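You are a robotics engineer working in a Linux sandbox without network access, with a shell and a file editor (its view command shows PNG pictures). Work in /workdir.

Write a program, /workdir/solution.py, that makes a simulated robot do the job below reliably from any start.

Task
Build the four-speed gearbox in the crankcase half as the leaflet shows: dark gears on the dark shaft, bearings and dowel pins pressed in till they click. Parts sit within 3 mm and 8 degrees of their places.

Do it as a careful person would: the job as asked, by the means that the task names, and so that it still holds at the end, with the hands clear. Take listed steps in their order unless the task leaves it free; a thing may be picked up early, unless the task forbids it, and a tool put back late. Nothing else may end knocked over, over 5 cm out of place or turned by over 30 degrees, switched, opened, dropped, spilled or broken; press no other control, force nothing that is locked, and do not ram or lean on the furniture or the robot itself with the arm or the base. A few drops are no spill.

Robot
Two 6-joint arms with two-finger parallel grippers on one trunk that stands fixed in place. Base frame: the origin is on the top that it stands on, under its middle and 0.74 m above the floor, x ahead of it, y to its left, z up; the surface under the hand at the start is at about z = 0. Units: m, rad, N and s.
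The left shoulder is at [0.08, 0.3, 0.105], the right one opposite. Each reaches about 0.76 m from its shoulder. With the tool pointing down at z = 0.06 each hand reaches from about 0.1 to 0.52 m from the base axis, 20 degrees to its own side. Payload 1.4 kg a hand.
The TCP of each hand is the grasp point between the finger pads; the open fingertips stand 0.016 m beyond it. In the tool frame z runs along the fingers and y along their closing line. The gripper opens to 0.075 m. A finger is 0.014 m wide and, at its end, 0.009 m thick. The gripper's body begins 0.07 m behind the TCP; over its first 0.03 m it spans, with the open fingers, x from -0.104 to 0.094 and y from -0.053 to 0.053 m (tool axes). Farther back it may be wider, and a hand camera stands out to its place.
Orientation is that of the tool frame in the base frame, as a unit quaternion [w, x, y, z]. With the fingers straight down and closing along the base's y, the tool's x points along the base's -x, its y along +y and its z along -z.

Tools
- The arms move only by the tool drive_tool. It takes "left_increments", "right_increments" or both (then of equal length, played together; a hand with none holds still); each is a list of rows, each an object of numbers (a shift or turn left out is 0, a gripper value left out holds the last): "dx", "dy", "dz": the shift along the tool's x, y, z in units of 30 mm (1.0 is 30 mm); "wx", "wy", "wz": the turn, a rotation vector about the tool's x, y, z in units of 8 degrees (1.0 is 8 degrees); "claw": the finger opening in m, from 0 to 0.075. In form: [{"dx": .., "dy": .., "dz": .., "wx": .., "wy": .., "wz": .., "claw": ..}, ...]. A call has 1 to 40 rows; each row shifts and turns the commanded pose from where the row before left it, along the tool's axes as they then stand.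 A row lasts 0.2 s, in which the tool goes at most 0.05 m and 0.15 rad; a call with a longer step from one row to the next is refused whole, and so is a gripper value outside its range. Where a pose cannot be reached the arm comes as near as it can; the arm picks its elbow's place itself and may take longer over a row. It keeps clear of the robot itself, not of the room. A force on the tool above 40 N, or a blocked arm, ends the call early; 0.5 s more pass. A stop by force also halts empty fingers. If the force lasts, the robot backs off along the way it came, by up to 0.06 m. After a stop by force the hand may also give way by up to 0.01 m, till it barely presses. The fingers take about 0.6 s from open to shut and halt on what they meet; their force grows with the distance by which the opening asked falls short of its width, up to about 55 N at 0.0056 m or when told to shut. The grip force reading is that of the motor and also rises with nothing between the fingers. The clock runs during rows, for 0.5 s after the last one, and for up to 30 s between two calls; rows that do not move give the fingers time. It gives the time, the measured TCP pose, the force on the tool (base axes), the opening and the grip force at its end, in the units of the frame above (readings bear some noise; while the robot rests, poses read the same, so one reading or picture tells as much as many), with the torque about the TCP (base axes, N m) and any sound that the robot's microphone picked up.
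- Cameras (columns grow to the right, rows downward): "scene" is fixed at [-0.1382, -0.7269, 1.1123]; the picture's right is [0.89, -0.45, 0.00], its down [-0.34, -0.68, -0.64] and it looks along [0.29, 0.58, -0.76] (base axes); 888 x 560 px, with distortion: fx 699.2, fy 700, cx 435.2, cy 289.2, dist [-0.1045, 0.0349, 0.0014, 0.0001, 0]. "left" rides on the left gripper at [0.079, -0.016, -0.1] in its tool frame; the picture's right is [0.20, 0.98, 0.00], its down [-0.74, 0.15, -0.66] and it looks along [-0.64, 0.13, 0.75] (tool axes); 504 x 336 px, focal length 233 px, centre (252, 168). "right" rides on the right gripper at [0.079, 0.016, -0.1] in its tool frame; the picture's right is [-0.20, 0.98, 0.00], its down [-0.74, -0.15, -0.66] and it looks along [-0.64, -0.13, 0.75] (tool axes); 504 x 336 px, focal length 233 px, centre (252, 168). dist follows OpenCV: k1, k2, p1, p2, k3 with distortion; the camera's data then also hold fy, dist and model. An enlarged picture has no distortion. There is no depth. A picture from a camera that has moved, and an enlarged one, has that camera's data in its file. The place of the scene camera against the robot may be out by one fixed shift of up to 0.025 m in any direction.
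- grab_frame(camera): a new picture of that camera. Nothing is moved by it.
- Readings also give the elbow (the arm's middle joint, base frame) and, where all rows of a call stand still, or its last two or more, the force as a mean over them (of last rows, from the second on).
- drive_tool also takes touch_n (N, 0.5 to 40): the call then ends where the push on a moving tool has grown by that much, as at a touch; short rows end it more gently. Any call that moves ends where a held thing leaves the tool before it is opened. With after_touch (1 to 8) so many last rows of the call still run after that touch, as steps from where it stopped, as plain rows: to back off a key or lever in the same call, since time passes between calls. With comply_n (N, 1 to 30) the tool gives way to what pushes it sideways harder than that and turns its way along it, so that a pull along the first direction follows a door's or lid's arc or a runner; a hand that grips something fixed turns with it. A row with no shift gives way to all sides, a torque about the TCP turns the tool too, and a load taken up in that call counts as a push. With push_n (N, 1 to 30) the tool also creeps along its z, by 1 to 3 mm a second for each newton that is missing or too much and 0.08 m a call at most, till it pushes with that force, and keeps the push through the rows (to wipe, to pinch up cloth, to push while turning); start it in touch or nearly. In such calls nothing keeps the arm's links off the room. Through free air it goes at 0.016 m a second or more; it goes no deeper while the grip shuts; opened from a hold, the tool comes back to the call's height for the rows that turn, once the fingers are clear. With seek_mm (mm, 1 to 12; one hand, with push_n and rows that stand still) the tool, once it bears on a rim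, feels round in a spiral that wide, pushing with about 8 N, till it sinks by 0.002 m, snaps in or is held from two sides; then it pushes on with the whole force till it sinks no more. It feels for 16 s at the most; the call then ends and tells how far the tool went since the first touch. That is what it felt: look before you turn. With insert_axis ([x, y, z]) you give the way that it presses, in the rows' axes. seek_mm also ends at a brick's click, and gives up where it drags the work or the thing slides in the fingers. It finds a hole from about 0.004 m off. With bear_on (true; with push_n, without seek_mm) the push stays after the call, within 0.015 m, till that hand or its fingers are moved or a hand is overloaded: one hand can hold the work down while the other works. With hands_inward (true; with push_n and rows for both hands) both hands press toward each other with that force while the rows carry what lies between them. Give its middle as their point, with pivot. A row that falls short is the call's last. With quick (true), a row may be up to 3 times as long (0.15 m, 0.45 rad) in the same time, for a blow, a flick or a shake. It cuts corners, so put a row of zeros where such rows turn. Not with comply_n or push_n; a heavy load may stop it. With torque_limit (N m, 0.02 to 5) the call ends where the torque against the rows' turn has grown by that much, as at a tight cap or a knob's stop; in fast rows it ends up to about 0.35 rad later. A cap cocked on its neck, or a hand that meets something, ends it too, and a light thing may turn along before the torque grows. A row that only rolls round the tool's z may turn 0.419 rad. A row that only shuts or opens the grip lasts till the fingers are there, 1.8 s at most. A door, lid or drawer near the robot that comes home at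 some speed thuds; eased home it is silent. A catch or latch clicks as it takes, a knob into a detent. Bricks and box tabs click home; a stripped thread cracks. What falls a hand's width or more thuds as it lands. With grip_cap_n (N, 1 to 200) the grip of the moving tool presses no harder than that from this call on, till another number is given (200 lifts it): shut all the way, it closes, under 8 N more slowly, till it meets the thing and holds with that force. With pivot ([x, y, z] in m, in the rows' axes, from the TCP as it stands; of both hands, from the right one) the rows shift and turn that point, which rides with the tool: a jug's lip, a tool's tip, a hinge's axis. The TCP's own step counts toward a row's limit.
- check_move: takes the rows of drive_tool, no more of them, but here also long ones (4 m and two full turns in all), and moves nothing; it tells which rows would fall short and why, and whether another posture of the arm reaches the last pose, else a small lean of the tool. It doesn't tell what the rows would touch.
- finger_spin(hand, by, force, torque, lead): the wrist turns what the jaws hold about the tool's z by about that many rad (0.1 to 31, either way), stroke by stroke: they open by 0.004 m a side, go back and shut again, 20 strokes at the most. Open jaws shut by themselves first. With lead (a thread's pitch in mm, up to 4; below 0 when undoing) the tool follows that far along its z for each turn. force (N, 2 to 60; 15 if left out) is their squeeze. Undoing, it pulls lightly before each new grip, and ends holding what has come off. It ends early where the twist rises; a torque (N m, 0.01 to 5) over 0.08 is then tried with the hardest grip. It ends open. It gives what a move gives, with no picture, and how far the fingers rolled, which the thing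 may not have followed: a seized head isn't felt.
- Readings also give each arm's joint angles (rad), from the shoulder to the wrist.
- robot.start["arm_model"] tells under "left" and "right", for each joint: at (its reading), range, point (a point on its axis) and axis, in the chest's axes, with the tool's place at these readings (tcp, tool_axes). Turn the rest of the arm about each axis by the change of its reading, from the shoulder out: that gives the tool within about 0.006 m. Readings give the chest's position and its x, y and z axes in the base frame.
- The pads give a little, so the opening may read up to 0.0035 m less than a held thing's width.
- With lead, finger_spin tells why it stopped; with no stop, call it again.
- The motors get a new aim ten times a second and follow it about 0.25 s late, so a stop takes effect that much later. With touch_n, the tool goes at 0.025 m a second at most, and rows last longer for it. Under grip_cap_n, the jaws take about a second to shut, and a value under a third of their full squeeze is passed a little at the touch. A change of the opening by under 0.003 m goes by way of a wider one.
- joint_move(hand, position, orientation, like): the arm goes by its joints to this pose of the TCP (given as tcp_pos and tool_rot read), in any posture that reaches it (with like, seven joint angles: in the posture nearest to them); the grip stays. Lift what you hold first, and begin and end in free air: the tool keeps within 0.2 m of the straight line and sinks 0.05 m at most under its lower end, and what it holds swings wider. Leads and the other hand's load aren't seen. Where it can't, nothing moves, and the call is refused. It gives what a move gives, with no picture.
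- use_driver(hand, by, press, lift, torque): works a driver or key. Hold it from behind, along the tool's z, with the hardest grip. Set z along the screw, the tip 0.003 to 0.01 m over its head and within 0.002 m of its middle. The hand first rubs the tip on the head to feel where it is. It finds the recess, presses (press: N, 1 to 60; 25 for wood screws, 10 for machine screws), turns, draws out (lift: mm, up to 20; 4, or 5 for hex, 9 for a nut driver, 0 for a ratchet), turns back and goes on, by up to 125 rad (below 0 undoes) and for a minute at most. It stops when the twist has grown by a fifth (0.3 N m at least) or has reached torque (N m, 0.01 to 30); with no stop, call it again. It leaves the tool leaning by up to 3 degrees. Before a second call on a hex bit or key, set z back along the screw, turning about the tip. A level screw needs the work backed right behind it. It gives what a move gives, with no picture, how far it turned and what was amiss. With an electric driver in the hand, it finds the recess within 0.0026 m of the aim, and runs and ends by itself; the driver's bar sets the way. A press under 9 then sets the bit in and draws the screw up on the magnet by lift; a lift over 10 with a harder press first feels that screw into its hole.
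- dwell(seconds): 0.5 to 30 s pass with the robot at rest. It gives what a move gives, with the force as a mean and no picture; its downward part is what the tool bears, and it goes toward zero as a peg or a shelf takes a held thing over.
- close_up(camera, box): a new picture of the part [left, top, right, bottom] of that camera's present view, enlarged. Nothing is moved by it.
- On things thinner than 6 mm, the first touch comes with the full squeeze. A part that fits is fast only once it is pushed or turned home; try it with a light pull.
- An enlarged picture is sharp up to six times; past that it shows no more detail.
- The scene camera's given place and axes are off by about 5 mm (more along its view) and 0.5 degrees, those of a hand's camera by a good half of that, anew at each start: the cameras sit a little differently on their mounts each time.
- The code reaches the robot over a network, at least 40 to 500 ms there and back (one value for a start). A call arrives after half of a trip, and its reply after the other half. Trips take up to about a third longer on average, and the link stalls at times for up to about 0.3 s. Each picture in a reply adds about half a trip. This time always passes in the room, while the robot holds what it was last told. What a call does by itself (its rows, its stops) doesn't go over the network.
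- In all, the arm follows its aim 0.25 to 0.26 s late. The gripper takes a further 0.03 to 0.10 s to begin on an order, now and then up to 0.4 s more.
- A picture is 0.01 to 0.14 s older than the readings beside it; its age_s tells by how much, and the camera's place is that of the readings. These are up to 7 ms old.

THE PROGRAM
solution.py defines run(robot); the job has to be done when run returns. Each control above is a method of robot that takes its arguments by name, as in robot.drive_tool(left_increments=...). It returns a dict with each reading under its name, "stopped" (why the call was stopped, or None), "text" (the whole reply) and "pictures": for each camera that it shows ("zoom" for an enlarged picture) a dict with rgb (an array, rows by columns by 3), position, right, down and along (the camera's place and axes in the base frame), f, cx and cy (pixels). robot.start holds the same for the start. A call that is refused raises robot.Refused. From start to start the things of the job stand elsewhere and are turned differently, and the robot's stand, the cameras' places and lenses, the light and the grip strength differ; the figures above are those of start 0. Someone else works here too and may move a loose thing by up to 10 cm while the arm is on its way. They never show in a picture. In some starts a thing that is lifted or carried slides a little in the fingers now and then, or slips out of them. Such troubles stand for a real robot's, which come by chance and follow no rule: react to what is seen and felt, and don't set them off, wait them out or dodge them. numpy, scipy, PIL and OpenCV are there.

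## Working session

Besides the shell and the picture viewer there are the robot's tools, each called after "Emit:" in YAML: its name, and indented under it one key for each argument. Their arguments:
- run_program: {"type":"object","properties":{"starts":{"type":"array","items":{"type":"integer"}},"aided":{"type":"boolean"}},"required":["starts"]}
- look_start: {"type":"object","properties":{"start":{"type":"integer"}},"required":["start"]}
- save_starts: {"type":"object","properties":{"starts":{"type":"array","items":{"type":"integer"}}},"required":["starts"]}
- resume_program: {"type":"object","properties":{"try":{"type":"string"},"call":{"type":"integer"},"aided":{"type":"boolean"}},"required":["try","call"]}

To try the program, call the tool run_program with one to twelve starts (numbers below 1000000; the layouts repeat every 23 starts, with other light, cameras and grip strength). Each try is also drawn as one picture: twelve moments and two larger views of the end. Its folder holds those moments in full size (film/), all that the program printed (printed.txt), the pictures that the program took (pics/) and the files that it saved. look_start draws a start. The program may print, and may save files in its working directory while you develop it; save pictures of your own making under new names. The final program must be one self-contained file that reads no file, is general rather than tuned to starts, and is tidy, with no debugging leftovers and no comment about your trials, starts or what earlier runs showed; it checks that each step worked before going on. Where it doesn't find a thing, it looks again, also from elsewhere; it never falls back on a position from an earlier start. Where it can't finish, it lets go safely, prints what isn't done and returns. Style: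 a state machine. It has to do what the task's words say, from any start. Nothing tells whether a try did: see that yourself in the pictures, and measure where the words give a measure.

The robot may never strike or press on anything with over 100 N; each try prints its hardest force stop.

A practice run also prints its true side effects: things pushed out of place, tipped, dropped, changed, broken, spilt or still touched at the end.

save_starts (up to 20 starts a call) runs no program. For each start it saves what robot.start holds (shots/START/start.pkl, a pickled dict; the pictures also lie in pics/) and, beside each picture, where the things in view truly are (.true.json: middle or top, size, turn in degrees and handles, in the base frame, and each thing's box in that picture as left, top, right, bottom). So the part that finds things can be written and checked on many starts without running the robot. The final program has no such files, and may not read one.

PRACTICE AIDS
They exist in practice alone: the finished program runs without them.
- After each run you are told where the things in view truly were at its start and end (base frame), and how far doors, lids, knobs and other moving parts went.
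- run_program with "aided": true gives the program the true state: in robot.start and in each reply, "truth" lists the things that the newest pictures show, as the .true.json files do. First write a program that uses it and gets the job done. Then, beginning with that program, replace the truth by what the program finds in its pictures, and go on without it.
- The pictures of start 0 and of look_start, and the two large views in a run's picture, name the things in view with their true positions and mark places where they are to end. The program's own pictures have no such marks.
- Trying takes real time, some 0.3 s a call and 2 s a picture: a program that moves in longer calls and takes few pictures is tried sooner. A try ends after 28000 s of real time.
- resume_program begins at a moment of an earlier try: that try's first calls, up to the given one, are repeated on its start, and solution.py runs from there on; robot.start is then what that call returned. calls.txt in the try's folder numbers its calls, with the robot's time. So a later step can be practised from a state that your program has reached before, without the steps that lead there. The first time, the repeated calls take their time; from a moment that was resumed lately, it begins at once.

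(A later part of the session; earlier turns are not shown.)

```bash
cd /workdir && cat src/g_choice.py src/h_search.py
```

```text
# ---------------------------------------------------------------- choosing how to handle a part

TILTS = np.array([-15, -10, -5, 0, 5, 10, 15, 20, 25, 30, 34, 38, 42]) * DEG
SPINS = np.arange(-180, 180, 12) * DEG
PICK_PLAY, RELEASE_PLAY, MARGIN = 7 * MM, 4 * MM, 2.2 * MM
LOOK_RISE, HOVER = 22 * MM, 5.5 * MM
AWKWARD, HOPELESS = 9.0, 60.0


def fingertips_at(point, tilt):
    """The tool frame that is tilted from straight down and has the lowest edge of its fingertips level with a point."""
    across = (-0.5 + 6 * np.sin(tilt)) * MM
    corner = max((TIP_BACK - across) * np.sin(tilt), (TIP_FRONT - across) * np.sin(tilt))
    return pose(point + corner * UP) @ about(1, -tilt) @ DOWN @ pose([-across, 0, -TIP])


def holds_of(part):
    """The poses in the tool frame that the part can have when it is gripped as it rests."""
    kind = part.kind
    if part.standing:
        return np.array([inverse(fingertips_at(kind.grip * UP, tilt)) for tilt in TILTS])
    point = apply(kind.lying, max(kind.grip + 2 * MM, kind.shape.height / 2) * UP)
    point[2] = max(point[2] - 9 * MM, 2.4 * MM)
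    return np.array([inverse(pose(point) @ about(2, turn) @ fingertips_at(np.zeros(3), tilt)) @ kind.lying
                     for turn in (0, np.pi) for tilt in TILTS[TILTS >= 0]])


def pressing_holds(kind):
    """The same for a part whose top the lowest edge of the fingertips touches."""
    edges = np.interp(TILTS, [-4 * DEG, 4 * DEG], [TIP_BACK, TIP_FRONT])
    return np.array([inverse(pose(kind.shape.height * UP) @ about(1, -tilt) @ DOWN @ pose([-edge, 0, -TIP]))
                     for tilt, edge in zip(TILTS, edges)])


def pick_rise(part):
    """How far above its grip the hand stops to look at a part."""
    return (part.shape.height - part.kind.grip if part.standing else 2 * part.shape.radius) + LOOK_RISE


def pick_opening(kind):
    return min(kind.width + 2 * PICK_PLAY, WIDEST)


@dataclass
class Rating:
    """For each hold and each spin of a part: its frame, the cost, and how far above that frame the hand must stop."""
    frames: np.ndarray
    cost: np.ndarray
    short: np.ndarray


def rate(hand, seat, holds, opening, rise, sights, without=None, allowed=0.0):
    """Rates the ways of holding a part at its seat; the hand must be free to rise, and should see the sights."""
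    seats = seat @ about(2, SPINS if stands(seat) else np.array([0, np.pi]))
    frames = seats @ inverse(holds)[:, None]
    joints = hand.joints_for(frames)
    room = np.minimum(joint_room(joints), joint_room(hand.joints_for(raised(frames, rise))))
    for barred in hand.barred:
        room[np.linalg.norm((frames - barred)[..., :3, :] * [1, 1, 1, 20], axis=(-1, -2)) < 0.6] = -1
    cost, short = np.full(room.shape, np.inf), np.zeros(room.shape)
    columns, balls = near(hand.bench.columns(without), seat[None, :3, 3], 0.22), hand_balls(hand.side, opening)
    blockers = [(shape, inverse(frame)) for shape, frame in hand.bench.blockers(without)
                if np.linalg.norm(frame[:2, 3] - seat[:2, 3]) < 0.15]
    for index in zip(*np.nonzero(room > 0.03)):
        beside, above = gaps(columns, moved_balls(frames[index], balls))
        stops = [max(0.0, np.where(beside < margin, MARGIN - above, 0).max()) for margin in (MARGIN, 0.0)]
        if stops[1] > allowed:
            continue
        tight = stops[0] > allowed
        short[index] = stops[int(tight)]
        crowding = np.exp(-clearances(columns, beside, above + short[index]) / (6 * MM)).sum()
        camera = raised(frames[index], rise) @ hand.mount
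        bearings = apply(inverse(camera), sights)
        hidden = np.any([(np.abs(bearings[:, :2]) > bearings[:, 2:] * [1.0, 0.68]).any(1)] + [
            shape.hides(apply(back, sights), apply(back, camera[:3, 3]), -MM) for shape, back in blockers], 0)
        folded = np.exp((joints[index][2] - 2.5) / 0.1)
        twisted = (joints[index][5] / 2.5) ** 2 + (joints[index][4] - np.pi / 2) ** 2
        cost[index] = (3 * crowding + 10 * tight + short[index] / (8 * MM) + 4 * hidden.mean() + folded + twisted
                       + 2 * np.exp(-room[index] / 0.06))
    return Rating(seats, cost, short)


def rate_loose(hand, part, holds, without, allowed=1.5 * MM):
    """Rates picking a part from where it rests on the bench, or setting it down there."""
    sights = apply(part.frame, circle(part.shape.drums[0][0], part.shape.height, np.inf)[0])
    return rate(hand, part.seat, holds, pick_opening(part.kind), pick_rise(part), sights, without, allowed)


def rate_step(hand, step, holds):
    """Rates putting a part into its place in the case."""
    mouth = apply(CASE.spot(step.hole, step.entry), circle(8 * MM, 0, np.inf)[0])
    sights = apply(hand.bench.case, np.vstack([mouth, CASE.rim[0][::20]]))
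    allowed = 0.03 if step.threaded else step.depth - 0.5 * MM if step.pressed else 2 * MM
    return rate(hand, hand.bench.case @ step.spot, holds, KINDS[step.kind].width + 2 * RELEASE_PLAY,
                step.depth + LOOK_RISE, sights, allowed=allowed)


@dataclass
class Plan:
    """Which hand takes which part, how the part is spun and held there, and the stop on the bench if it needs one."""
    hand: Arm
    part: Part
    spin: np.ndarray
    hold: np.ndarray
    cost: float
    stop: Part = None

    @property
    def pick(self):
        return self.part.seat @ self.spin @ inverse(self.hold)


def combine(hand, part, holds, pick, put):
    """The cheapest plan that picks and puts with one and the same hold."""
    tilts = np.arctan2(-holds[:, 0, 2], -holds[:, 2, 2])
    costs = pick.cost.min(1) + put.cost.min(1) + part.standing * ((tilts - 8 * DEG) / (18 * DEG)) ** 2
    best = np.argmin(costs)
    return Plan(hand, part, inverse(part.seat) @ pick.frames[np.argmin(pick.cost[best])], holds[best], costs[best])


def stops_for(bench, part):
    """The part as it could be set down on free places between the arms; a lying one also turned in steps."""
    case = bench.case[:3, 3]
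    places = grid((0.18, case[1] - 0.35), (0.44, case[1] + 0.35))[::4, ::4].reshape(-1, 3)
    reach = np.array([np.linalg.norm(places - arm.foot[:3, 3], axis=1) for arm in bench.arms])
    span = part.shape.radius if part.standing else part.shape.height / 2
    costs = reach.max(0) + (reach.min(0) < 0.19) + np.exp((span - bench.room(places, part)) / 0.02)
    stops = []
    for _ in range(3):
        place = places[np.argmin(costs)]
        costs = np.where(np.linalg.norm(places - place, axis=1) < 0.05, np.inf, costs)
        stops.append(Part(part.name, pose(place), part.evidence))
        if not part.standing:
            stops += [Part(part.name, pose(place) @ turn @ part.kind.lying, part.evidence)
                      for turn in about(2, np.arange(0, 360, 30) * DEG)]
    return stops


def drop_allowed(part):
    """From how high a part may be let go on the bench."""
    return 0.025 if part.standing and not part.kind.tall else 2.5 * MM


def plan_step(bench, step, parts, current):
    """The best way to bring one of these parts to its place, if need be by way of a stop on the bench."""
    puts = {}

    def direct(hand, part, without):
        holds = holds_of(part)
        if (hand, part.standing) not in puts:
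            puts[hand, part.standing] = rate_step(hand, step, holds)
        return combine(hand, part, holds, rate_loose(hand, part, holds, without), puts[hand, part.standing])
    plans = [direct(hand, part, part) for hand in bench.arms for part in parts]
    for part in parts if min(plan.cost for plan in plans) > AWKWARD else []:
        holds = holds_of(part)
        picks = {hand: rate_loose(hand, part, holds, part) for hand in bench.arms}
        for stop in stops_for(bench, part):
            onward = min(direct(hand, stop, part).cost for hand in bench.arms)
            for hand, pick in picks.items():
                plan = combine(hand, part, holds, pick, rate_loose(hand, stop, holds, part, drop_allowed(stop)))
                plan.cost, plan.stop = 0.6 * plan.cost + onward + 3, stop
                plans.append(plan)
    return min(plans, key=lambda plan: plan.cost + 0.5 * (plan.hand is not current))
# ---------------------------------------------------------------- finding parts

GRID = 4 * MM
LEAST_EVIDENCE = {name: 12 if name == "dowel pin" else 35 for name in KINDS}
STANDING_SPREAD = [3 * MM, 3 * MM, 4 * MM, 0.6 * DEG, 0.6 * DEG, 1]
LYING_SPREAD = [4 * MM, 6 * MM, 8 * MM, 8 * DEG, 1 * DEG, 1]


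def tint_marks(view, kind, frame):
    """The points of a part at which the view should show a tint, in the part's frame, and that tint."""
    if not stands(frame):
        return np.outer([0.2, 0.4, 0.6, 0.8], kind.shape.height * UP), TINTS[kind.flank]
    hidden = kind.shape.hides(kind.marks, apply(inverse(frame), view.eye), -0.3 * MM)
    return kind.marks if kind.tall or hidden.all() else kind.marks[~hidden], TINTS[kind.tint]


def tint_scores(view, kind, stance, places):
    """For parts in a stance at these places: is the kind's tint at its marks, and not beside its outline?"""
    shape, axis, feet = kind.shape, stance[:3, 2], places + stance[:3, 3]
    aside = unit(np.cross(feet - view.eye, axis))[:, None]
    away = np.cross(axis, aside)
    drums = shape.drums[:3] if kind.tall else shape.drums[-1:]
    beside = [(side * (radius + 5 * MM), 0, height) for radius, low, high in drums
              for height in np.arange(high - 2 * MM, low, -25 * MM) for side in (-1, 1)]
    if stands(stance):
        beside += [(0, drums[0][0] + 6 * MM, shape.height), (0, -shape.radius - 6 * MM, 0)]
    else:
        beside += [(0, 0, shape.height + 9 * MM), (0, 0, -9 * MM)]
    beside = np.array(beside)
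    outside = feet[:, None] + beside[:, :1] * aside + beside[:, 1:2] * away + beside[:, 2:] * axis
    marks, tint = tint_marks(view, kind, pose(places.mean(0)) @ stance)
    return view.tinted(places[:, None] + apply(stance, marks), tint).mean(1) * (1 - view.tinted(outside, tint).mean(1))


def outline_evidence(shape, fit):
    return max(fit.quality - 0.45, 0) * fit.count * shape.spacing / MM


def weigh(view, kind, fit):
    """The evidence that a fit gives for a kind of part: outline explained, given that the tint agrees."""
    whole = len(kind.shape.edges(apply(inverse(fit.frame), view.eye))[0])
    marks, tint = tint_marks(view, kind, fit.frame)
    marks = apply(fit.frame, marks)
    marks = marks[view.sees(marks)]
    if fit.count < 0.55 * whole or not len(marks) or view.tinted(marks[None], tint).mean() < 0.25:
        return 0.0
    return outline_evidence(kind.shape, fit)


def slewed(part, angles):
    """The part's frame, turned on the bench about its middle."""
    return list(pose(part.place) @ about(2, np.array(angles)) @ pose(-part.place) @ part.frame)


def examine(view, part):
    """The part as the view shows it near where it is supposed to rest."""
    if part.standing:
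        fit = locate(view, part.shape, part.frame, STANDING_SPREAD, 8 * MM, 2, level=True)
    else:
        fit = locate(view, part.shape, part.frame, LYING_SPREAD, 12 * MM, 3, True, slewed(part, np.arange(-8, 9, 2) * DEG))
    origin = view.on_plane(view.project(fit.frame[:3, 3]), part.frame[2, 3])
    brightness = np.median(sample(view.rgb, view.project(apply(fit.frame, part.kind.marks))[None]))
    return Part(part.name, part.resting(pose(origin, fit.frame[:3, :3])), weigh(view, part.kind, fit), float(brightness))


def rivals(part, names):
    """What else a part might be: one that lies the other way round, or a ring or gear of much the same size."""
    if part.kind.tall:
        return [] if part.standing else [Part(part.name, *slewed(part, [np.pi]))]
    return [Part(name, part.frame) for name in names if name != part.name and part.standing
            and not KINDS[name].tall and abs(KINDS[name].shape.radius - part.shape.radius) < 5 * MM]


def suspects(view, region, name, stances):
    """Where in a region (a grid of places on the bench) the tints suggest a part in one of these stances."""
    kind, shown = KINDS[name], view.contains(view.project(region + 0.02 * UP), -10)
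    if not shown.any():
        return []
    scores = np.zeros((len(stances), *shown.shape), np.float32)
    for layer, stance in zip(scores, stances):
        layer[shown] = np.concatenate([tint_scores(view, kind, stance, places)
                                       for places in np.array_split(region[shown], min(4, shown.sum()))])
        layer[:] = 0.5 * layer + 0.5 * cv2.blur(layer, (3, 3))
    best = scores.max(0)
    peaks = np.argwhere((best >= cv2.dilate(best, np.ones((7, 7)))) & (best > 0.2))
    parts = [Part(name, pose(region[i, j]) @ stances[scores[:, i, j].argmax()], best[i, j]) for i, j in peaks]
    return [part for part in distinct(parts, 0.3) if view.sees(apply(part.frame, [0.8 * part.shape.height * UP]))[0]][:8]


def detect(view, region, names, known, fallen=False):
    """The parts of these kinds that a view shows in a region; a find may turn out to be of another known kind."""
    finds = []
    for name in names:
        stances = [[pose(HOLDER_FOOT * UP * (name in IN_HOLDER))]]
        if fallen:
            stances.append(about(2, np.arange(0, 360, 12) * DEG) @ KINDS[name].lying)
        finds += [examine(view, part) for choices in stances for part in suspects(view, region, name, choices)]
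    finds = [find for find in finds if find.evidence > 0.5 * LEAST_EVIDENCE[find.name]]
    finds += [examine(view, rival) for find in distinct(finds) for rival in rivals(find, known)]
    return distinct([find for find in finds if find.evidence > LEAST_EVIDENCE[find.name]])


def distinct(parts, share=1.0):
    """Of parts that claim the same place, the one with the most evidence; share scales the room that each takes."""
    kept = []
    for part in sorted(parts, key=lambda part: -part.evidence):
        if all(np.linalg.norm(part.place - other.place) > share * (part.shape.radius + other.shape.radius)
               for other in kept):
            kept.append(part)
    return kept


def paired(shafts):
    """The two shafts that stand side by side in their holder, the darker one as the main shaft."""
    pairs = [(a, b) for a in shafts for b in shafts
             if a.brightness < b.brightness and abs(np.linalg.norm(a.place - b.place) - HOLDER_PITCH) < 7 * MM]
    pair = max(pairs, key=lambda pair: pair[0].evidence * pair[1].evidence, default=())
    return [Part(name, shaft.frame, shaft.evidence, shaft.brightness) for name, shaft in zip(IN_HOLDER, pair)]


def grid(low, high):
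    """Places on the bench between two corners."""
    return np.stack(np.meshgrid(np.arange(low[0], high[0], GRID), np.arange(low[1], high[1], GRID), [0.0]), -1)[:, :, 0]


def box(frame, radius, height):
    return apply(frame, [(x, y, z) for x in (-radius, radius) for y in (-radius, radius) for z in (0, height)])


def beam(start, end, radius):
    length = np.linalg.norm(end - start) / MM
    return Turned([(0, length), (radius, length), (radius, 0)], spacing=1e3), pose(start, swing(UP, unit(end - start)))


class Lookout:
    """The scene camera. The bench frame is its frame, levelled by the case."""
    CASE_SPREAD = [0.02, 0.02, 0.02, 1 * DEG, 1 * DEG, 0.1]
    CARD_SPREAD = [0.02, 0.02, 3 * MM, 0.6 * DEG, 1 * DEG, 2 * DEG]

    def __init__(self, robot, bench):
        self.robot, self.bench = robot, bench
        self.whole = View(robot.start["pictures"]["scene"])

    def look(self, points=None):
        view = take_picture(self.robot, "scene", self.whole, points)
        view.pose = self.whole.pose
        view.blockers = [beam(np.zeros(3), UP, 30)]
        for arm in self.bench.arms:
            frames = links(arm.side, arm.joints)
            chain = [shoulder(arm.side) * [1, 1, 0]] + [frame[:3, 3] for frame in frames]
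            view.blockers += [beam(start, end, 48) for start, end in zip(chain, chain[1:])]
        return view

    def find_case(self):
        """Finds the case and levels the camera by it; tells whether it was seen."""
        view = self.look()
        anchors = [pose([x, y, 0]) @ about(2, yaw * DEG) for x in (0.28, 0.44) for y in np.arange(-0.56, 0.5, 0.16)
                   for yaw in range(-24, 25, 6)]
        anchors = [frame for frame in anchors if view.contains(view.project(frame[:3, 3]))]
        hits = sorted((hit for frame in anchors for hit in slide(view, CASE, frame, 0.09, 2, level=True)),
                      key=lambda hit: -hit[0])
        fits = [refine([view], CASE, frame, self.CASE_SPREAD, 2) for _, frame in hits[:10]]
        if not fits:
            return False
        frame = max(fits, key=lambda fit: (fit.quality - 0.45) * fit.count).frame
        fit = refine([self.look(box(frame @ pose(CASE.middle), 0.1, 0))], CASE, frame, self.CASE_SPREAD, 6)
        if fit.quality < 0.55 or fit.count < 300:
            return False
        self.bench.case = upright(raised(fit.frame, -fit.frame[2, 3]))
        self.whole.pose = self.bench.case @ inverse(fit.frame) @ self.whole.pose
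        return True

    def find_card(self):
        """Finds the leaflet's card behind the case; tells whether it was seen."""
        view = self.look()
        starts = [pose(self.bench.case[:3, 3] + [x, y, 0]) for x in (0.15, 0.185, 0.22) for y in np.linspace(-0.06, 0.06, 5)]
        hits = sorted((hit for frame in starts for hit in slide(view, CARD, frame, 0.025, 3, level=True)),
                      key=lambda hit: -hit[0])
        fits = [refine([view], CARD, frame, self.CARD_SPREAD, reach) for _, frame in hits[:10] for reach in (4, 8)]
        fit = max(fits, key=lambda fit: fit.quality, default=Fit(starts[0]))
        self.bench.card = upright(raised(fit.frame, -fit.frame[2, 3]))
        return fit.quality > 0.6

    def tiles(self):
        """Enlarged views that cover the bench round the case, each with its middle."""
        for middle in (np.array([x, self.bench.case[1, 3] + y, 0]) for x in (0.22, 0.52) for y in (-0.32, 0, 0.32)):
            if self.whole.contains(self.whole.project(box(pose(middle), 0.1, 0))).any():
                view = self.look(box(pose(middle), 0.165, 0.03))
                view.blockers += self.bench.fixed_blockers()
                yield view, middle
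```

```bash
cd /workdir && cat src/i_hand.py; sed -n 1,260p src/j_job.py
```

```text
# ---------------------------------------------------------------- a hand at work

class Unseen(Interrupted):
    """A thing is not seen where it should be."""


class Hand(Arm):
    """An arm that knows the bench: it finds its way there, measures things with its camera and may hold a part."""
    CASE_SPREAD = [0.02, 0.02, 0.02, 4 * DEG, 4 * DEG, 6 * DEG]

    def __init__(self, robot, name, bench):
        self.bench, self.barred = bench, []
        self.part = self.carried = None
        super().__init__(robot, name)

    @property
    def hold(self):
        return squared(self.carried, LEFT)

    @property
    def holding(self):
        return self.part is not None and self.opening > 4 * MM

    def send(self, rows):
        super().send(rows)
        if self.part is not None and not self.holding:
            raise Interrupted("the part has slipped out")

    def take(self, part):
        self.part, self.carried, self.load = part, inverse(self.tool) @ part.frame, part.kind.weight

    def part_with(self):
        """Counts the part as no longer held, and gives it with the pose that it had in the fingers."""
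        part, part.frame = self.part, self.tool @ self.carried
        self.part, self.carried, self.load = None, None, 0.0
        return part

    def let_go(self, rise):
        """Opens the fingers a little and lifts them off what they held."""
        self.ease()
        self.grip(self.opening + 2 * RELEASE_PLAY + 2 * MM)
        self.rise(rise)

    def rise(self, way, opening=None):
        """Takes the fingertips straight up."""
        stations = [self.joints, *ascent(self, self.tool, apply(self.tool, TIP * UP)[2] + way, TIP * UP)]
        if np.isnan(stations).any():
            raise Interrupted("out of reach")
        self.follow(paced(self, np.array(stations), np.full(len(stations), 5 * MM)), opening)

    def balls(self, opening=None):
        balls = hand_balls(self.side, max(self.opening, opening or 0))
        return balls if self.part is None else np.vstack([balls, part_balls(self.part.shape, self.carried)])

    def travel(self, joints, opening=None):
        pivot = TIP * UP if self.part is None else self.carried[:3, 3]
        self.follow(route(self, self.bench, joints, self.balls(opening), pivot), opening, rest=2)

    def overlook(self, point, turn=0.0):
        """Goes where the camera overlooks the bench round a point."""
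        near_case = np.linalg.norm((point - self.bench.case[:3, 3])[:2]) < 0.25
        self.travel(vantage(self, point, 0.18 if near_case else 0.15, turn), WIDEST)

    def view(self, points, without=None):
        view = self.look(points)
        view.blockers += self.bench.blockers(without)
        if self.part is not None and without is not self.part:
            view.blockers.append((self.part.shape, self.tool @ self.carried))
        return view

    def sight_case(self, radius=0.012):
        """Corrects the calibration by a look at the case; tells whether it was seen."""
        case = self.bench.case
        view = self.view(box(case @ pose(CASE.middle), 0.08 + radius, 0))
        view.blockers = [blocker for blocker in view.blockers if blocker[0] is not CASE]
        fit = locate(view, CASE, case, self.CASE_SPREAD, radius)
        if fit.quality < 0.7:
            wider = locate(view, CASE, case, self.CASE_SPREAD, 1.5 * radius, 6,
                           starts=variants(view, CASE, case, 4 * DEG, 0.05))
            fit = max(fit, wider, key=lambda fit: fit.quality)
        if fit.quality < 0.56 or fit.count < 100:
            return False
        self.learn(view, fit, case, [0.2 * MM] * 3 + [0.1 * DEG] * 3)
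        return True

    def sight_loose(self, part, first):
        """Looks at a part on the bench and corrects its place and the calibration; gives the view if it is seen."""
        radius, spread = (0.025, [6 * MM] * 3 + [2 * DEG] * 2) if first else (7 * MM, [1.5 * MM] * 3 + [0.7 * DEG] * 2)
        view = self.view(box(part.frame, part.shape.radius + radius, part.shape.height), part)
        starts = slewed(part, np.arange(-6, 7, 2) * DEG) if first and not part.standing else None
        fit = locate(view, part.shape, part.frame, [*spread, 1], radius, starts=starts)
        if fit.quality < 0.5 or fit.count < 25:
            return None
        expected = part.resting(fit.frame)
        unmoved = first and part.standing and np.linalg.norm((expected - part.frame)[:2, 3]) < 0.015
        sway = 10 if not part.standing else 2 * DEG if part.frame[2, 3] > 0 else 0.4 * DEG
        expected[:2, 3] = part.frame[:2, 3]
        self.learn(view, fit, expected, [3 * MM if unmoved else 1] * 2 + [0.5 * MM, sway, sway, 10])
        part.frame, part.evidence = part.resting(fit.frame), outline_evidence(part.shape, fit)
        return view

    def sight_held(self, points=()):
        """Measures how the part sits in the fingers, in which it may have slid; gives the view."""
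        part = self.part
        view = self.view([*box(self.tool @ self.carried, part.shape.radius + 8 * MM, part.shape.height), *points], part)
        frame = self.tool @ self.carried
        fit = locate(view, part.shape, frame, [3 * MM] * 3 + [4 * DEG] * 2 + [1], 8 * MM)
        if fit.quality < 0.62:
            swung = self.tool @ pose(TIP * UP) @ about(1, np.arange(-24, 25, 6) * DEG) @ pose(-TIP * UP) @ self.carried
            wider = locate(view, part.shape, frame, [8 * MM] * 3 + [12 * DEG] * 2 + [1], 15 * MM, 5, starts=list(swung))
            fit = wider if wider.quality > fit.quality + 0.08 else fit
        if fit.quality < 0.48 or fit.count < 25:
            raise Unseen("the part in the fingers")
        self.carried = inverse(self.tool) @ fit.frame
        view.blockers.append((part.shape, fit.frame))
        return view

    def sight_built(self, part, reach):
        """The pose of a part in the case, which may sit up to reach above its place; None if it is not seen."""
        view = self.view(box(part.frame, part.shape.radius + 8 * MM, part.shape.height + reach), part)
        starts = list(raised(part.frame, np.arange(0, reach + MM, 8 * MM)))
        fit = locate(view, part.shape, part.frame, [2 * MM, 2 * MM, 6 * MM + reach / 4, 3 * DEG, 3 * DEG, 1], 7 * MM,
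                     starts=starts)
        if fit.quality < 0.45 or fit.count < 25:
            return None
        if part.shape.height > 0.05 and fit.frame[2, 3] < part.frame[2, 3] + 3 * MM:
            measure_lean(view, part)
            return part.frame
        return fit.frame


def measure_lean(view, part):
    """Measures how a tall part leans whose foot sits in the case."""
    blockers = view.blockers
    view.blockers = [blocker for blocker in blockers if blocker[1] is not part.frame]
    foot, top = part.frame[:3, 3], part.shape.height * UP

    def pinned(frame):
        return pose(foot, swing(frame[:3, 2], unit(apply(frame, top) - foot)) @ frame[:3, :3])
    spread = [0.3 * MM, 0.3 * MM, 0.7 * MM, 3 * DEG, 3 * DEG, 1]
    fits = [refine([view], part.shape, pinned(frame), spread, 4, part.frame)
            for _, frame in slide(view, part.shape, part.frame, 6 * MM, 3)]
    view.blockers = blockers
    fit = max(fits, key=lambda fit: fit.quality, default=Fit(part.frame))
    if fit.quality > 0.5 and fit.count >= 25:
        part.frame = pinned(fit.frame)
# ---------------------------------------------------------------- the job

class State(Enum):
    SURVEY = auto()
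    SEARCH = auto()
    CHOOSE = auto()
    APPROACH = auto()
    GRASP = auto()
    CARRY = auto()
    ALIGN = auto()
    ENTER = auto()
    INSERT = auto()
    RELEASE = auto()
    PRESS = auto()
    CHECK = auto()
    SET_DOWN = auto()
    INSPECT = auto()
    STRAIGHTEN = auto()
    RECOVER = auto()
    RETIRE = auto()
    DONE = auto()


class Job:
    """The state machine: each state is a method that returns the next state."""
    SWINGS = [-1.7, -0.6, 0.4]
    TAPS = [radius * MM * np.array([np.cos(2.4 * tap), np.sin(2.4 * tap), 0])
            for tap, radius in enumerate([0, 0, 1.2, 1.4, 1.6, 1.8, 2.0, 2.3, 2.6, 2.9, 3.2, 3.5])]
    PATIENCE = 14

    def __init__(self, robot):
        self.robot, self.bench = robot, Bench()
        self.hands = self.bench.arms = [Hand(robot, name, self.bench) for name in ("left", "right")]
        self.lookout = Lookout(robot, self.bench)
        self.steps, self.placed, self.refuted, self.faults = leaflet_steps(), [], [], []
        self.hand = self.plan = self.goal = self.clue = self.unseen = self.askew = self.broken_off = None
        self.tries = self.taps = self.setbacks = self.presses = 0
        self.short, self.sure = 0.0, False

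    def run(self):
        state = State.SURVEY
        while state is not State.DONE:
            try:
                state = getattr(self, state.name.lower())()
            except (Interrupted, self.robot.Refused):
                self.tries += 1
                self.broken_off = self.broken_off if state is State.RECOVER else state
                state = State.RECOVER if self.tries < 2 * self.PATIENCE else State.DONE
        for fault in [f"{step.kind} ({step.hole}) is not in place" for step in self.steps] + self.faults:
            print(f"Not done: {fault}.")

    @property
    def step(self):
        return self.steps[0]

    # ---- the two arms

    def park(self, inward=-0.6):
        """Folds both arms up high, swung inward by an angle."""
        joints = np.array([inward, -0.3, 1.1, 1.5, np.pi / 2, 0])
        for hand in sorted(self.hands, key=lambda hand: hand is not self.hand):
            if np.abs(hand.joints - joints).max() > 0.1:
                self.hand = hand
                hand.travel(joints)
        self.hand = None

    def use(self, hand):
        """Makes this the working hand; on its first use it takes its bearings from the case."""
        if hand is not self.hand:
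            if self.hand is not None:
                self.park()
            self.hand = hand
        if hand.calibration.learnt_at is None:
            hand.overlook(apply(self.bench.case, CASE.middle))
            hand.find_fingers()
            hand.sight_case(0.05)
            hand.sight_case()

    # ---- finding things

    def wanted(self):
        return [step.kind for step in self.steps]

    def missing(self):
        found = [part.name for part in self.bench.loose]
        return [name for name in KINDS if found.count(name) < self.wanted().count(name)]

    def doubted(self, find):
        """Whether closer looks have twice refuted such a find."""
        return sum(find.name == part.name and np.linalg.norm(find.place - part.place) < 0.01 for part in self.refuted) > 1

    def take_stock(self, finds):
        """Adds finds to the loose parts, keeping as many of each kind as are still wanted."""
        bench, finds = self.bench, [find for find in finds if not self.doubted(find)]
        if all(name in self.missing() for name in IN_HOLDER):
            pair = paired([find for find in finds if find.in_holder])
            finds = [find for find in finds if not find.in_holder] + pair
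            if pair:
                along = about(2, heading(pair[1].place - pair[0].place))
                bench.holder = pose(pair[0].place) @ along @ pose([0.082, -0.012, 0])
        finds = [find for find in finds if not any(
            part.in_holder and np.linalg.norm(find.place - part.place) < 0.02 for part in bench.loose)]
        parts = distinct(bench.loose + finds)
        bench.loose = [part for name in KINDS
                       for part in [part for part in parts if part.name == name][:self.wanted().count(name)]]

    def hand_tiles(self, middle, turn=0.0):
        """The view from the nearer hand over a place, with that place."""
        self.use(min(self.hands, key=lambda hand: np.linalg.norm(middle - hand.foot[:3, 3]) - 0.12 * (hand is self.hand)))
        self.hand.overlook(middle, turn)
        view = self.hand.look(box(pose(middle), 0.12, 0.05))
        view.blockers += self.bench.fixed_blockers()
        yield view, middle

    def rounds(self):
        """Ever wider rounds of views: where a part was lost, from the scene camera, and from the hands."""
        if self.clue is not None:
            for turn in (0, 0.9, -0.9):
                yield self.hand_tiles(self.clue, turn)
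        for inward in self.SWINGS[:2]:
            self.park(inward)
            yield self.lookout.tiles()
        middles = [np.array([x, self.bench.case[1, 3] + y, 0]) for x in (0.17, 0.35, 0.53)
                   for y in (-0.36, -0.18, 0, 0.18, 0.36)]
        while middles:
            gains = [np.sum(np.linalg.norm(self.unseen - middle, axis=1) < 0.11) for middle in middles]
            yield self.hand_tiles(middles.pop(int(np.argmax(gains))))

    def survey(self):
        """Finds the case and the card, with the arms swung out of the scene camera's way."""
        for inward in self.SWINGS:
            self.park(inward)
            if self.lookout.find_case() and (self.lookout.find_card() or inward == self.SWINGS[-1]):
                return State.SEARCH
        return State.RETIRE if self.bench.card is None else State.SEARCH

    def search(self):
        """Looks for the parts that are still wanted and not yet known."""
        case = self.bench.case[:3, 3]
        places = grid((0.1, case[1] - 0.45), (0.62, case[1] + 0.42))[::5, ::5].reshape(-1, 3)
        self.unseen = places[self.bench.room(places) > 0.01]
        for views in self.rounds():
            finds = []
            for view, middle in views:
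                region, missing = grid(middle - 0.18, middle + 0.18), self.missing()
                finds += detect(view, region, missing, set(self.wanted()), fallen=self.clue is not None)
                self.unseen = self.unseen[~(view.sees(self.unseen) & view.sees(self.unseen + 0.02 * UP))]
            self.take_stock(finds)
            if not self.missing():
                break
        self.clue = None
        return State.CHOOSE if self.candidates() else State.RETIRE

    def candidates(self):
        return [part for part in self.bench.loose if part.name == self.step.kind]

    # ---- fetching a part

    def choose(self):
        """Picks the part, the hand and the hold for the next step."""
        if not self.steps:
            return State.INSPECT
        self.tries += 1
        if self.tries > self.PATIENCE:
            return State.RETIRE
        if not self.candidates():
            return State.SEARCH
        self.plan = plan_step(self.bench, self.step, self.candidates(), self.hand)
        if self.plan.cost > HOPELESS:
            return State.CHOOSE if self.unbar() else State.RETIRE
        self.use(self.plan.hand)
        return State.APPROACH

    def unbar(self):
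        """Forgets which tool poses have failed; tells whether there were any."""
        barred = any(hand.barred for hand in self.hands)
        for hand in self.hands:
            hand.barred = []
        return barred

    def approach(self):
        """Goes above the part and makes sure that it is there and of the right kind."""
        hand, part = self.hand, self.plan.part
        hand.anchor()
        hand.travel(hand.joints_for(raised(self.plan.pick, pick_rise(part))), pick_opening(part.kind))
        before = Part(part.name, part.frame, part.evidence)
        view = hand.sight_loose(part, first=True)
        others = [] if view is None else [examine(view, rival) for rival in rivals(part, set(self.wanted()))]
        others = [other for other in others if other.evidence > 1.1 * part.evidence]
        if view is None or others:
            self.bench.loose = [other for other in self.bench.loose
                                if other is not part and not (part.in_holder and other.in_holder)]
            self.refuted.append(before)
            self.take_stock(others)
            self.clue = before.place
            return State.SEARCH if self.missing() else State.CHOOSE
        if np.linalg.norm(part.place - before.place) > 0.015:
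            return State.CHOOSE
        if not hand.reaches(self.plan.pick):
            raise Interrupted("the robot would be in its own way")
        return State.GRASP

    def grasp(self):
        """Brings the fingers round the part, grips it and lifts it."""
        hand, plan, part = self.hand, self.plan, self.plan.part
        tips, rise = TIP * UP, pick_rise(part) - 0.014
        hand.line(raised(plan.pick, rise))
        hand.centre(tips, apply(raised(plan.pick, rise), tips), 0, (1.5 * MM, 4 * MM))
        hand.line(raised(plan.pick, 4 * MM), stride=0.007)
        if hand.sight_loose(part, first=False) is None:
            raise Unseen("the part between the fingers")
        hand.centre(tips, apply(plan.pick, tips), 0, (1 * MM, 0.8 * MM))
        hand.grip(0)
        if not -4.5 * MM < hand.opening - part.kind.width < (4.5 if part.shape.teeth else 1.5) * MM:
            raise Interrupted("the grip is not the part's width")
        self.bench.loose.remove(part)
        self.goal, self.taps, self.setbacks = None, 0, 0
        hand.take(part)
        hand.rise(LOOK_RISE)
        hand.sight_held()
        return State.CARRY if plan.stop is None else State.SET_DOWN

    def set_down(self):
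        """Puts the held part on a free place on the bench, to be gripped anew."""
        hand, part = self.hand, self.hand.part
        options = []
        for stop in [self.plan.stop or part, *stops_for(self.bench, part)]:
            rating = rate_loose(hand, stop, hand.hold[None], part, 0.1)
            costs = rating.cost[0] + 30 * (rating.short[0] > drop_allowed(stop)) + 5 * (stop is not self.plan.stop)
            options += zip(costs, rating.frames, rating.short[0])
        _, self.goal, short = min(options, key=lambda option: option[0])
        hand.travel(hand.joints_for(self.tool_at(short + LOOK_RISE)))
        with suppress(Unseen):
            hand.sight_held()
        hand.line(self.tool_at(short + 4 * MM), stride=6 * MM)
        hand.line(self.tool_at(short - 3 * MM), stride=2 * MM, free=False)
        part.frame = Part(part.name, self.goal).resting(hand.part_with().frame)
        self.bench.loose.append(part)
        hand.let_go(pick_rise(part))
        return State.CHOOSE

    # ---- building it in

    def tool_at(self, height, centre=None):
        """The tool frame that has the held part this high above its goal, and over another centre if one is given."""
        frame = raised(self.goal, height)
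        if centre is not None:
            frame[:2, 3] = centre[:2]
        return frame @ inverse(self.hand.hold)

    def height(self):
        """How far the held part's foot is above its goal."""
        return (self.hand.tool @ self.hand.carried - self.goal)[2, 3]

    def shaft(self, hole):
        return next(part for part in self.bench.built if part.name == hole + " shaft")

    def mouth(self):
        """The middle of the hole's rim or of the shaft's end."""
        if self.step.threaded:
```

```bash
cd /workdir && sed -n 260,500p src/j_job.py
```

```text
        if self.step.threaded:
            shaft = self.shaft(self.step.hole)
            return apply(shaft.frame, shaft.shape.height * UP)
        return apply(self.goal, self.step.depth * UP)

    def lookout_frame(self):
        """Where the hand stops above the mouth: aside, so as to see a shaft's end or to keep off tall neighbours."""
        hand, frame = self.hand, self.tool_at(self.step.depth + LOOK_RISE)
        if self.step.threaded:
            away = unit((self.mouth() - (frame @ hand.mount)[:3, 3]) * [1, 1, 0])
            shifts = np.outer([1, 0.5, 0], away * (hand.part.shape.radius - 8 * MM))
        else:
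            shifts = np.vstack([np.zeros(3), circle(0.01, 0, np.inf)[0]])
        frames = np.array([pose(shift) @ frame for shift in shifts])
        clear = np.minimum(clearance(self.bench, frames, hand.balls()), 8 * MM if self.step.threaded else 0.02)
        return frames[np.argmax(clear + np.minimum(joint_room(hand.joints_for(frames)), 0.02))]

    def carry(self):
        """Takes the part above its place, and measures the case, the hold and the shaft anew."""
        hand, step, hold = self.hand, self.step, self.hand.hold
        rating = rate_step(hand, step, hold[None])
        turning = 0 if self.goal is None else np.linalg.norm(rating.frames - self.goal, axis=(1, 2))
        spin = np.argmin(rating.cost[0] + 2 * turning)
        if rating.cost[0, spin] > HOPELESS:
            return State.SET_DOWN
        self.goal, self.short = rating.frames[spin], rating.short[0, spin]
        hand.travel(hand.joints_for(self.lookout_frame()))
        if not hand.sight_case():
            raise Unseen("the case")
        view = hand.sight_held(box(pose(self.mouth()), 0.012, -0.02))
        if np.linalg.norm(twist_between(hold, hand.hold) * np.repeat([1, 0.04], 3)) > 3 * MM and self.tries < self.PATIENCE:
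            self.tries += 1
            return State.CARRY
        if step.threaded:
            measure_lean(view, self.shaft(step.hole))
        if np.linalg.norm((apply(hand.tool, hand.hold[:3, 3]) - self.mouth())[:2]) > 5 * MM:
            hand.line(self.tool_at(step.depth + LOOK_RISE - 5 * MM, self.mouth()))
        hand.line(self.tool_at(step.depth + HOVER, self.mouth()), stride=6 * MM)
        return State.ALIGN

    def align(self):
        """Brings the held part over the mouth; after a miss it aims a little to one side."""
        hand, target = self.hand, self.mouth() + self.TAPS[self.taps]
        hand.centre(hand.hold[:3, 3], target, HOVER, (1.5 * MM, 2.5 * MM))
        for look in range(3):
            if not hand.sight_case():
                raise Unseen("the case")
            if look == 0 and self.taps:
                hand.sight_held()
            before = hand.tool
            hand.centre(hand.hold[:3, 3], target, HOVER, (0.6 * MM, 2.5 * MM))
            if np.linalg.norm(twist_between(before, hand.tool)[:3]) < 2 * MM:
                break
        return State.ENTER

    def enter(self):
        """Lowers the part gently and feels whether it goes in."""
        hand, step, foot, mouth = self.hand, self.step, self.hand.hold[:3, 3], self.mouth()
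        entered = step.depth - np.clip(0.6 * (step.depth - self.short + MARGIN), 1.7 * MM, 2.5 * MM)
        hand.clicked = False
        hand.lower(foot, mouth[2] - 7 * MM)
        if self.height() > entered and hand.force[2] < 4:
            hand.lower(foot, mouth[2] - 9 * MM)
        if self.height() < entered:
            return State.INSERT
        hand.lower(foot, mouth[2] + HOVER)
        self.taps += 1
        if self.taps == len(self.TAPS):
            raise Interrupted("the part does not enter")
        if self.taps % 3 and not step.threaded:
            return State.ALIGN
        hand.rise(LOOK_RISE - HOVER)
        return State.CARRY

    def insert(self):
        """Takes the part down as far as the hand can follow it."""
        hand, step = self.hand, self.step
        if step.threaded:
            hand.line(self.tool_at(step.depth - 0.016, self.mouth()), stride=4 * MM, free=False)
        if not step.pressed:
            hand.line(self.tool_at(self.short - 2 * MM * (self.short < MM)), stride=5 * MM, free=False)
        elif self.short < 2 * MM:
            hand.press()
        return State.RELEASE

    def count_as_built(self, part, sure):
        """Notes a part as in its place; sure tells that it was felt to go in and, if it is a pressed one, heard."""
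        part.frame = pose(self.goal[:3, 3], upright(part.frame)[:3, :3])
        self.bench.built.append(part)
        self.sure, self.presses = sure, 0

    def release(self):
        hand, step, below = self.hand, self.step, max(self.step.depth - self.height(), 0)
        self.count_as_built(hand.part_with(), hand.clicked or not step.pressed)
        hand.let_go(below + pick_rise(self.bench.built[-1]) - 8 * MM)
        return State.CHECK if self.sure else State.PRESS

    def fingers_on(self, part, seat, holds, opening, rise, penalties):
        """Takes the hand that is best for it above a part in the case; gives the tool frame for that part's seat."""
        sights = apply(self.bench.case, CASE.rim[0][::20])
        ratings = [rate(hand, seat, holds, opening, rise, sights, part, 3 * MM) for hand in self.hands]
        costs = np.array([rating.cost + penalties + 3 * (hand is not self.hand) for hand, rating in zip(self.hands, ratings)])
        which, hold, spin = np.unravel_index(np.argmin(costs), costs.shape)
        if not np.isfinite(costs.min()):
            raise Interrupted("there is no room for the hand")
        hand, frame = self.hands[which], ratings[which].frames[spin] @ inverse(holds[hold])
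        self.use(hand)
        hand.travel(hand.joints_for(raised(frame, rise)), opening)
        if not hand.sight_case():
            hand.barred.append(frame)
            raise Unseen("the case")
        return frame

    def press(self):
        """Presses the part home with the fingertips."""
        step, part, tips = self.step, self.bench.built[-1], TIP * UP
        self.presses += 1
        opening = 0.021 if step.threaded else 0.0 if part.kind.tall else 0.012
        frame = self.fingers_on(part, self.bench.case @ step.spot, pressing_holds(part.kind), opening, step.depth + 0.012,
                                (TILTS[:, None] / (12 * DEG)) ** 2)
        hand = self.hand
        hand.line(raised(frame, step.depth))
        hand.centre(tips, apply(frame, tips), step.depth, (1 * MM, 2.5 * MM))
        hand.clicked = False
        try:
            if step.threaded:
                hand.line(frame, stride=5 * MM, free=False)
            else:
                hand.lower(tips, apply(frame, tips)[2])
            hand.press()
        finally:
            self.sure = self.sure or hand.clicked
        hand.rise(step.depth + 5 * MM)
        hand.rise(0.02, pick_opening(part.kind))
        return State.CHECK

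    def check(self):
        """Looks whether the part is home, if need be from other sides too."""
        hand, step, part = self.hand, self.step, self.bench.built[-1]
        clicked, seen = step.pressed and self.sure, None
        for turn in (None, 0.6, -0.6):
            if turn is not None:
                hand.overlook(part.place, turn)
            seen = hand.sight_built(part, step.depth) if hand.sight_case() else None
            if seen is not None or clicked:
                break
        if seen is None and not self.sure:
            self.clue = self.bench.built.pop().place
            return State.SEARCH
        high = seen is not None and (seen - part.frame)[2, 3] > 3 * MM
        if not clicked and (high or step.pressed):
            if self.presses < 3:
                return State.PRESS
            if high:
                return State.RETIRE
            self.faults.append(f"{step.kind} ({step.hole}) sits in place but was not heard to click")
        self.placed.append((self.steps.pop(0), part))
        self.tries, self.presses = 0, 0
        self.unbar()
        return State.CHOOSE

    # ---- finishing

    def inspect(self):
        """Looks whether the two stacks, the kick shaft and the drum stand straight."""
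        self.use(self.hand or self.hands[0])
        hand, offsets = self.hand, []
        hand.overlook(apply(self.bench.case, CASE.middle), 0.5 * (-1) ** (self.presses + self.tries))
        if not hand.sight_case():
            raise Unseen("the case")
        for step, part in self.placed:
            if part.name in ("bronze bush", "kick shaft", "shift drum"):
                seen, seat = hand.sight_built(part, 0), self.bench.case @ step.spot
                if seen is not None:
                    offsets.append(((apply(seen, part.shape.middle) - seat[:3, 3]) * [1, 1, 0], part, seat))
        self.askew = max(offsets, key=lambda entry: np.linalg.norm(entry[0]), default=None)
        if self.askew is None or np.linalg.norm(self.askew[0]) < (1.6 if self.presses < 3 else 2.6) * MM:
            return State.RETIRE
        if self.presses < 6:
            return State.STRAIGHTEN
        self.faults.append(f"{self.askew[1].name} stands askew")
        return State.RETIRE

    def straighten(self):
        """Grips a leaning part across its lean, brings it upright and lets go."""
        (offset, part, seat), tips = self.askew, TIP * UP
        self.presses += 1
        across = np.cos(heading(seat[:2, 0]) + SPINS - heading(offset)) ** 2
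        frame = self.fingers_on(part, seat, holds_of(part), pick_opening(part.kind), pick_rise(part),
                                6 * across + ((TILTS[:, None] - 8 * DEG) / (18 * DEG)) ** 2)
        hand = self.hand
        hand.line(raised(frame, pick_rise(part) - 0.014))
        hand.centre(tips, apply(frame, tips), pick_rise(part) - 0.014, (1.5 * MM, 4 * MM))
        hand.line(raised(frame, 2 * MM), stride=0.007)
        hand.sight_case()
        hand.centre(tips, apply(frame, tips), 2 * MM, (0.6 * MM, 1.5 * MM))
        hand.grip(0)
        hand.centre(tips, apply(frame, tips), 2 * MM, (0.6 * MM, 5 * MM), tries=2)
        hand.grip(pick_opening(part.kind))
        hand.rise(pick_rise(part))
        return State.INSPECT

    def recover(self):
        """Frees the hand after a move was broken off, and goes on from what it still holds."""
        hand, state = self.hand, self.broken_off
        if hand is None:
            return State.SURVEY if self.bench.card is None else State.CHOOSE
        with suppress(Interrupted):
            hand.send([{}])
        if hand.part is not None and not hand.holding:
            part = hand.part_with()
            if state in (State.ALIGN, State.ENTER, State.INSERT):
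                self.count_as_built(part, False)
            else:
                self.clue = part.place
        elif state in (State.APPROACH, State.GRASP) and hand.part is None:
            hand.barred.append(self.plan.pick)
        elif hand.holding and self.goal is not None:
            hand.barred.append(self.tool_at(0))
        if not hand.holding:
            hand.grip(hand.opening + 2 * RELEASE_PLAY if hand.opening > 4 * MM else 0.024)
        with suppress(Interrupted):
            hand.rise(0.03)
        hand.anchor()
        self.taps = 0
        if hand.holding:
            self.setbacks += 1
            return State.CARRY if self.plan.stop is None and self.setbacks < 3 else State.SET_DOWN
        if state is State.RETIRE or self.tries > self.PATIENCE:
            return State.RETIRE
        if self.bench.card is None:
            return State.SURVEY
        return State.CHECK if len(self.bench.built) > len(self.placed) else State.CHOOSE

    def retire(self):
        self.park()
        return State.DONE


def run(robot):
    Job(robot).run()
```

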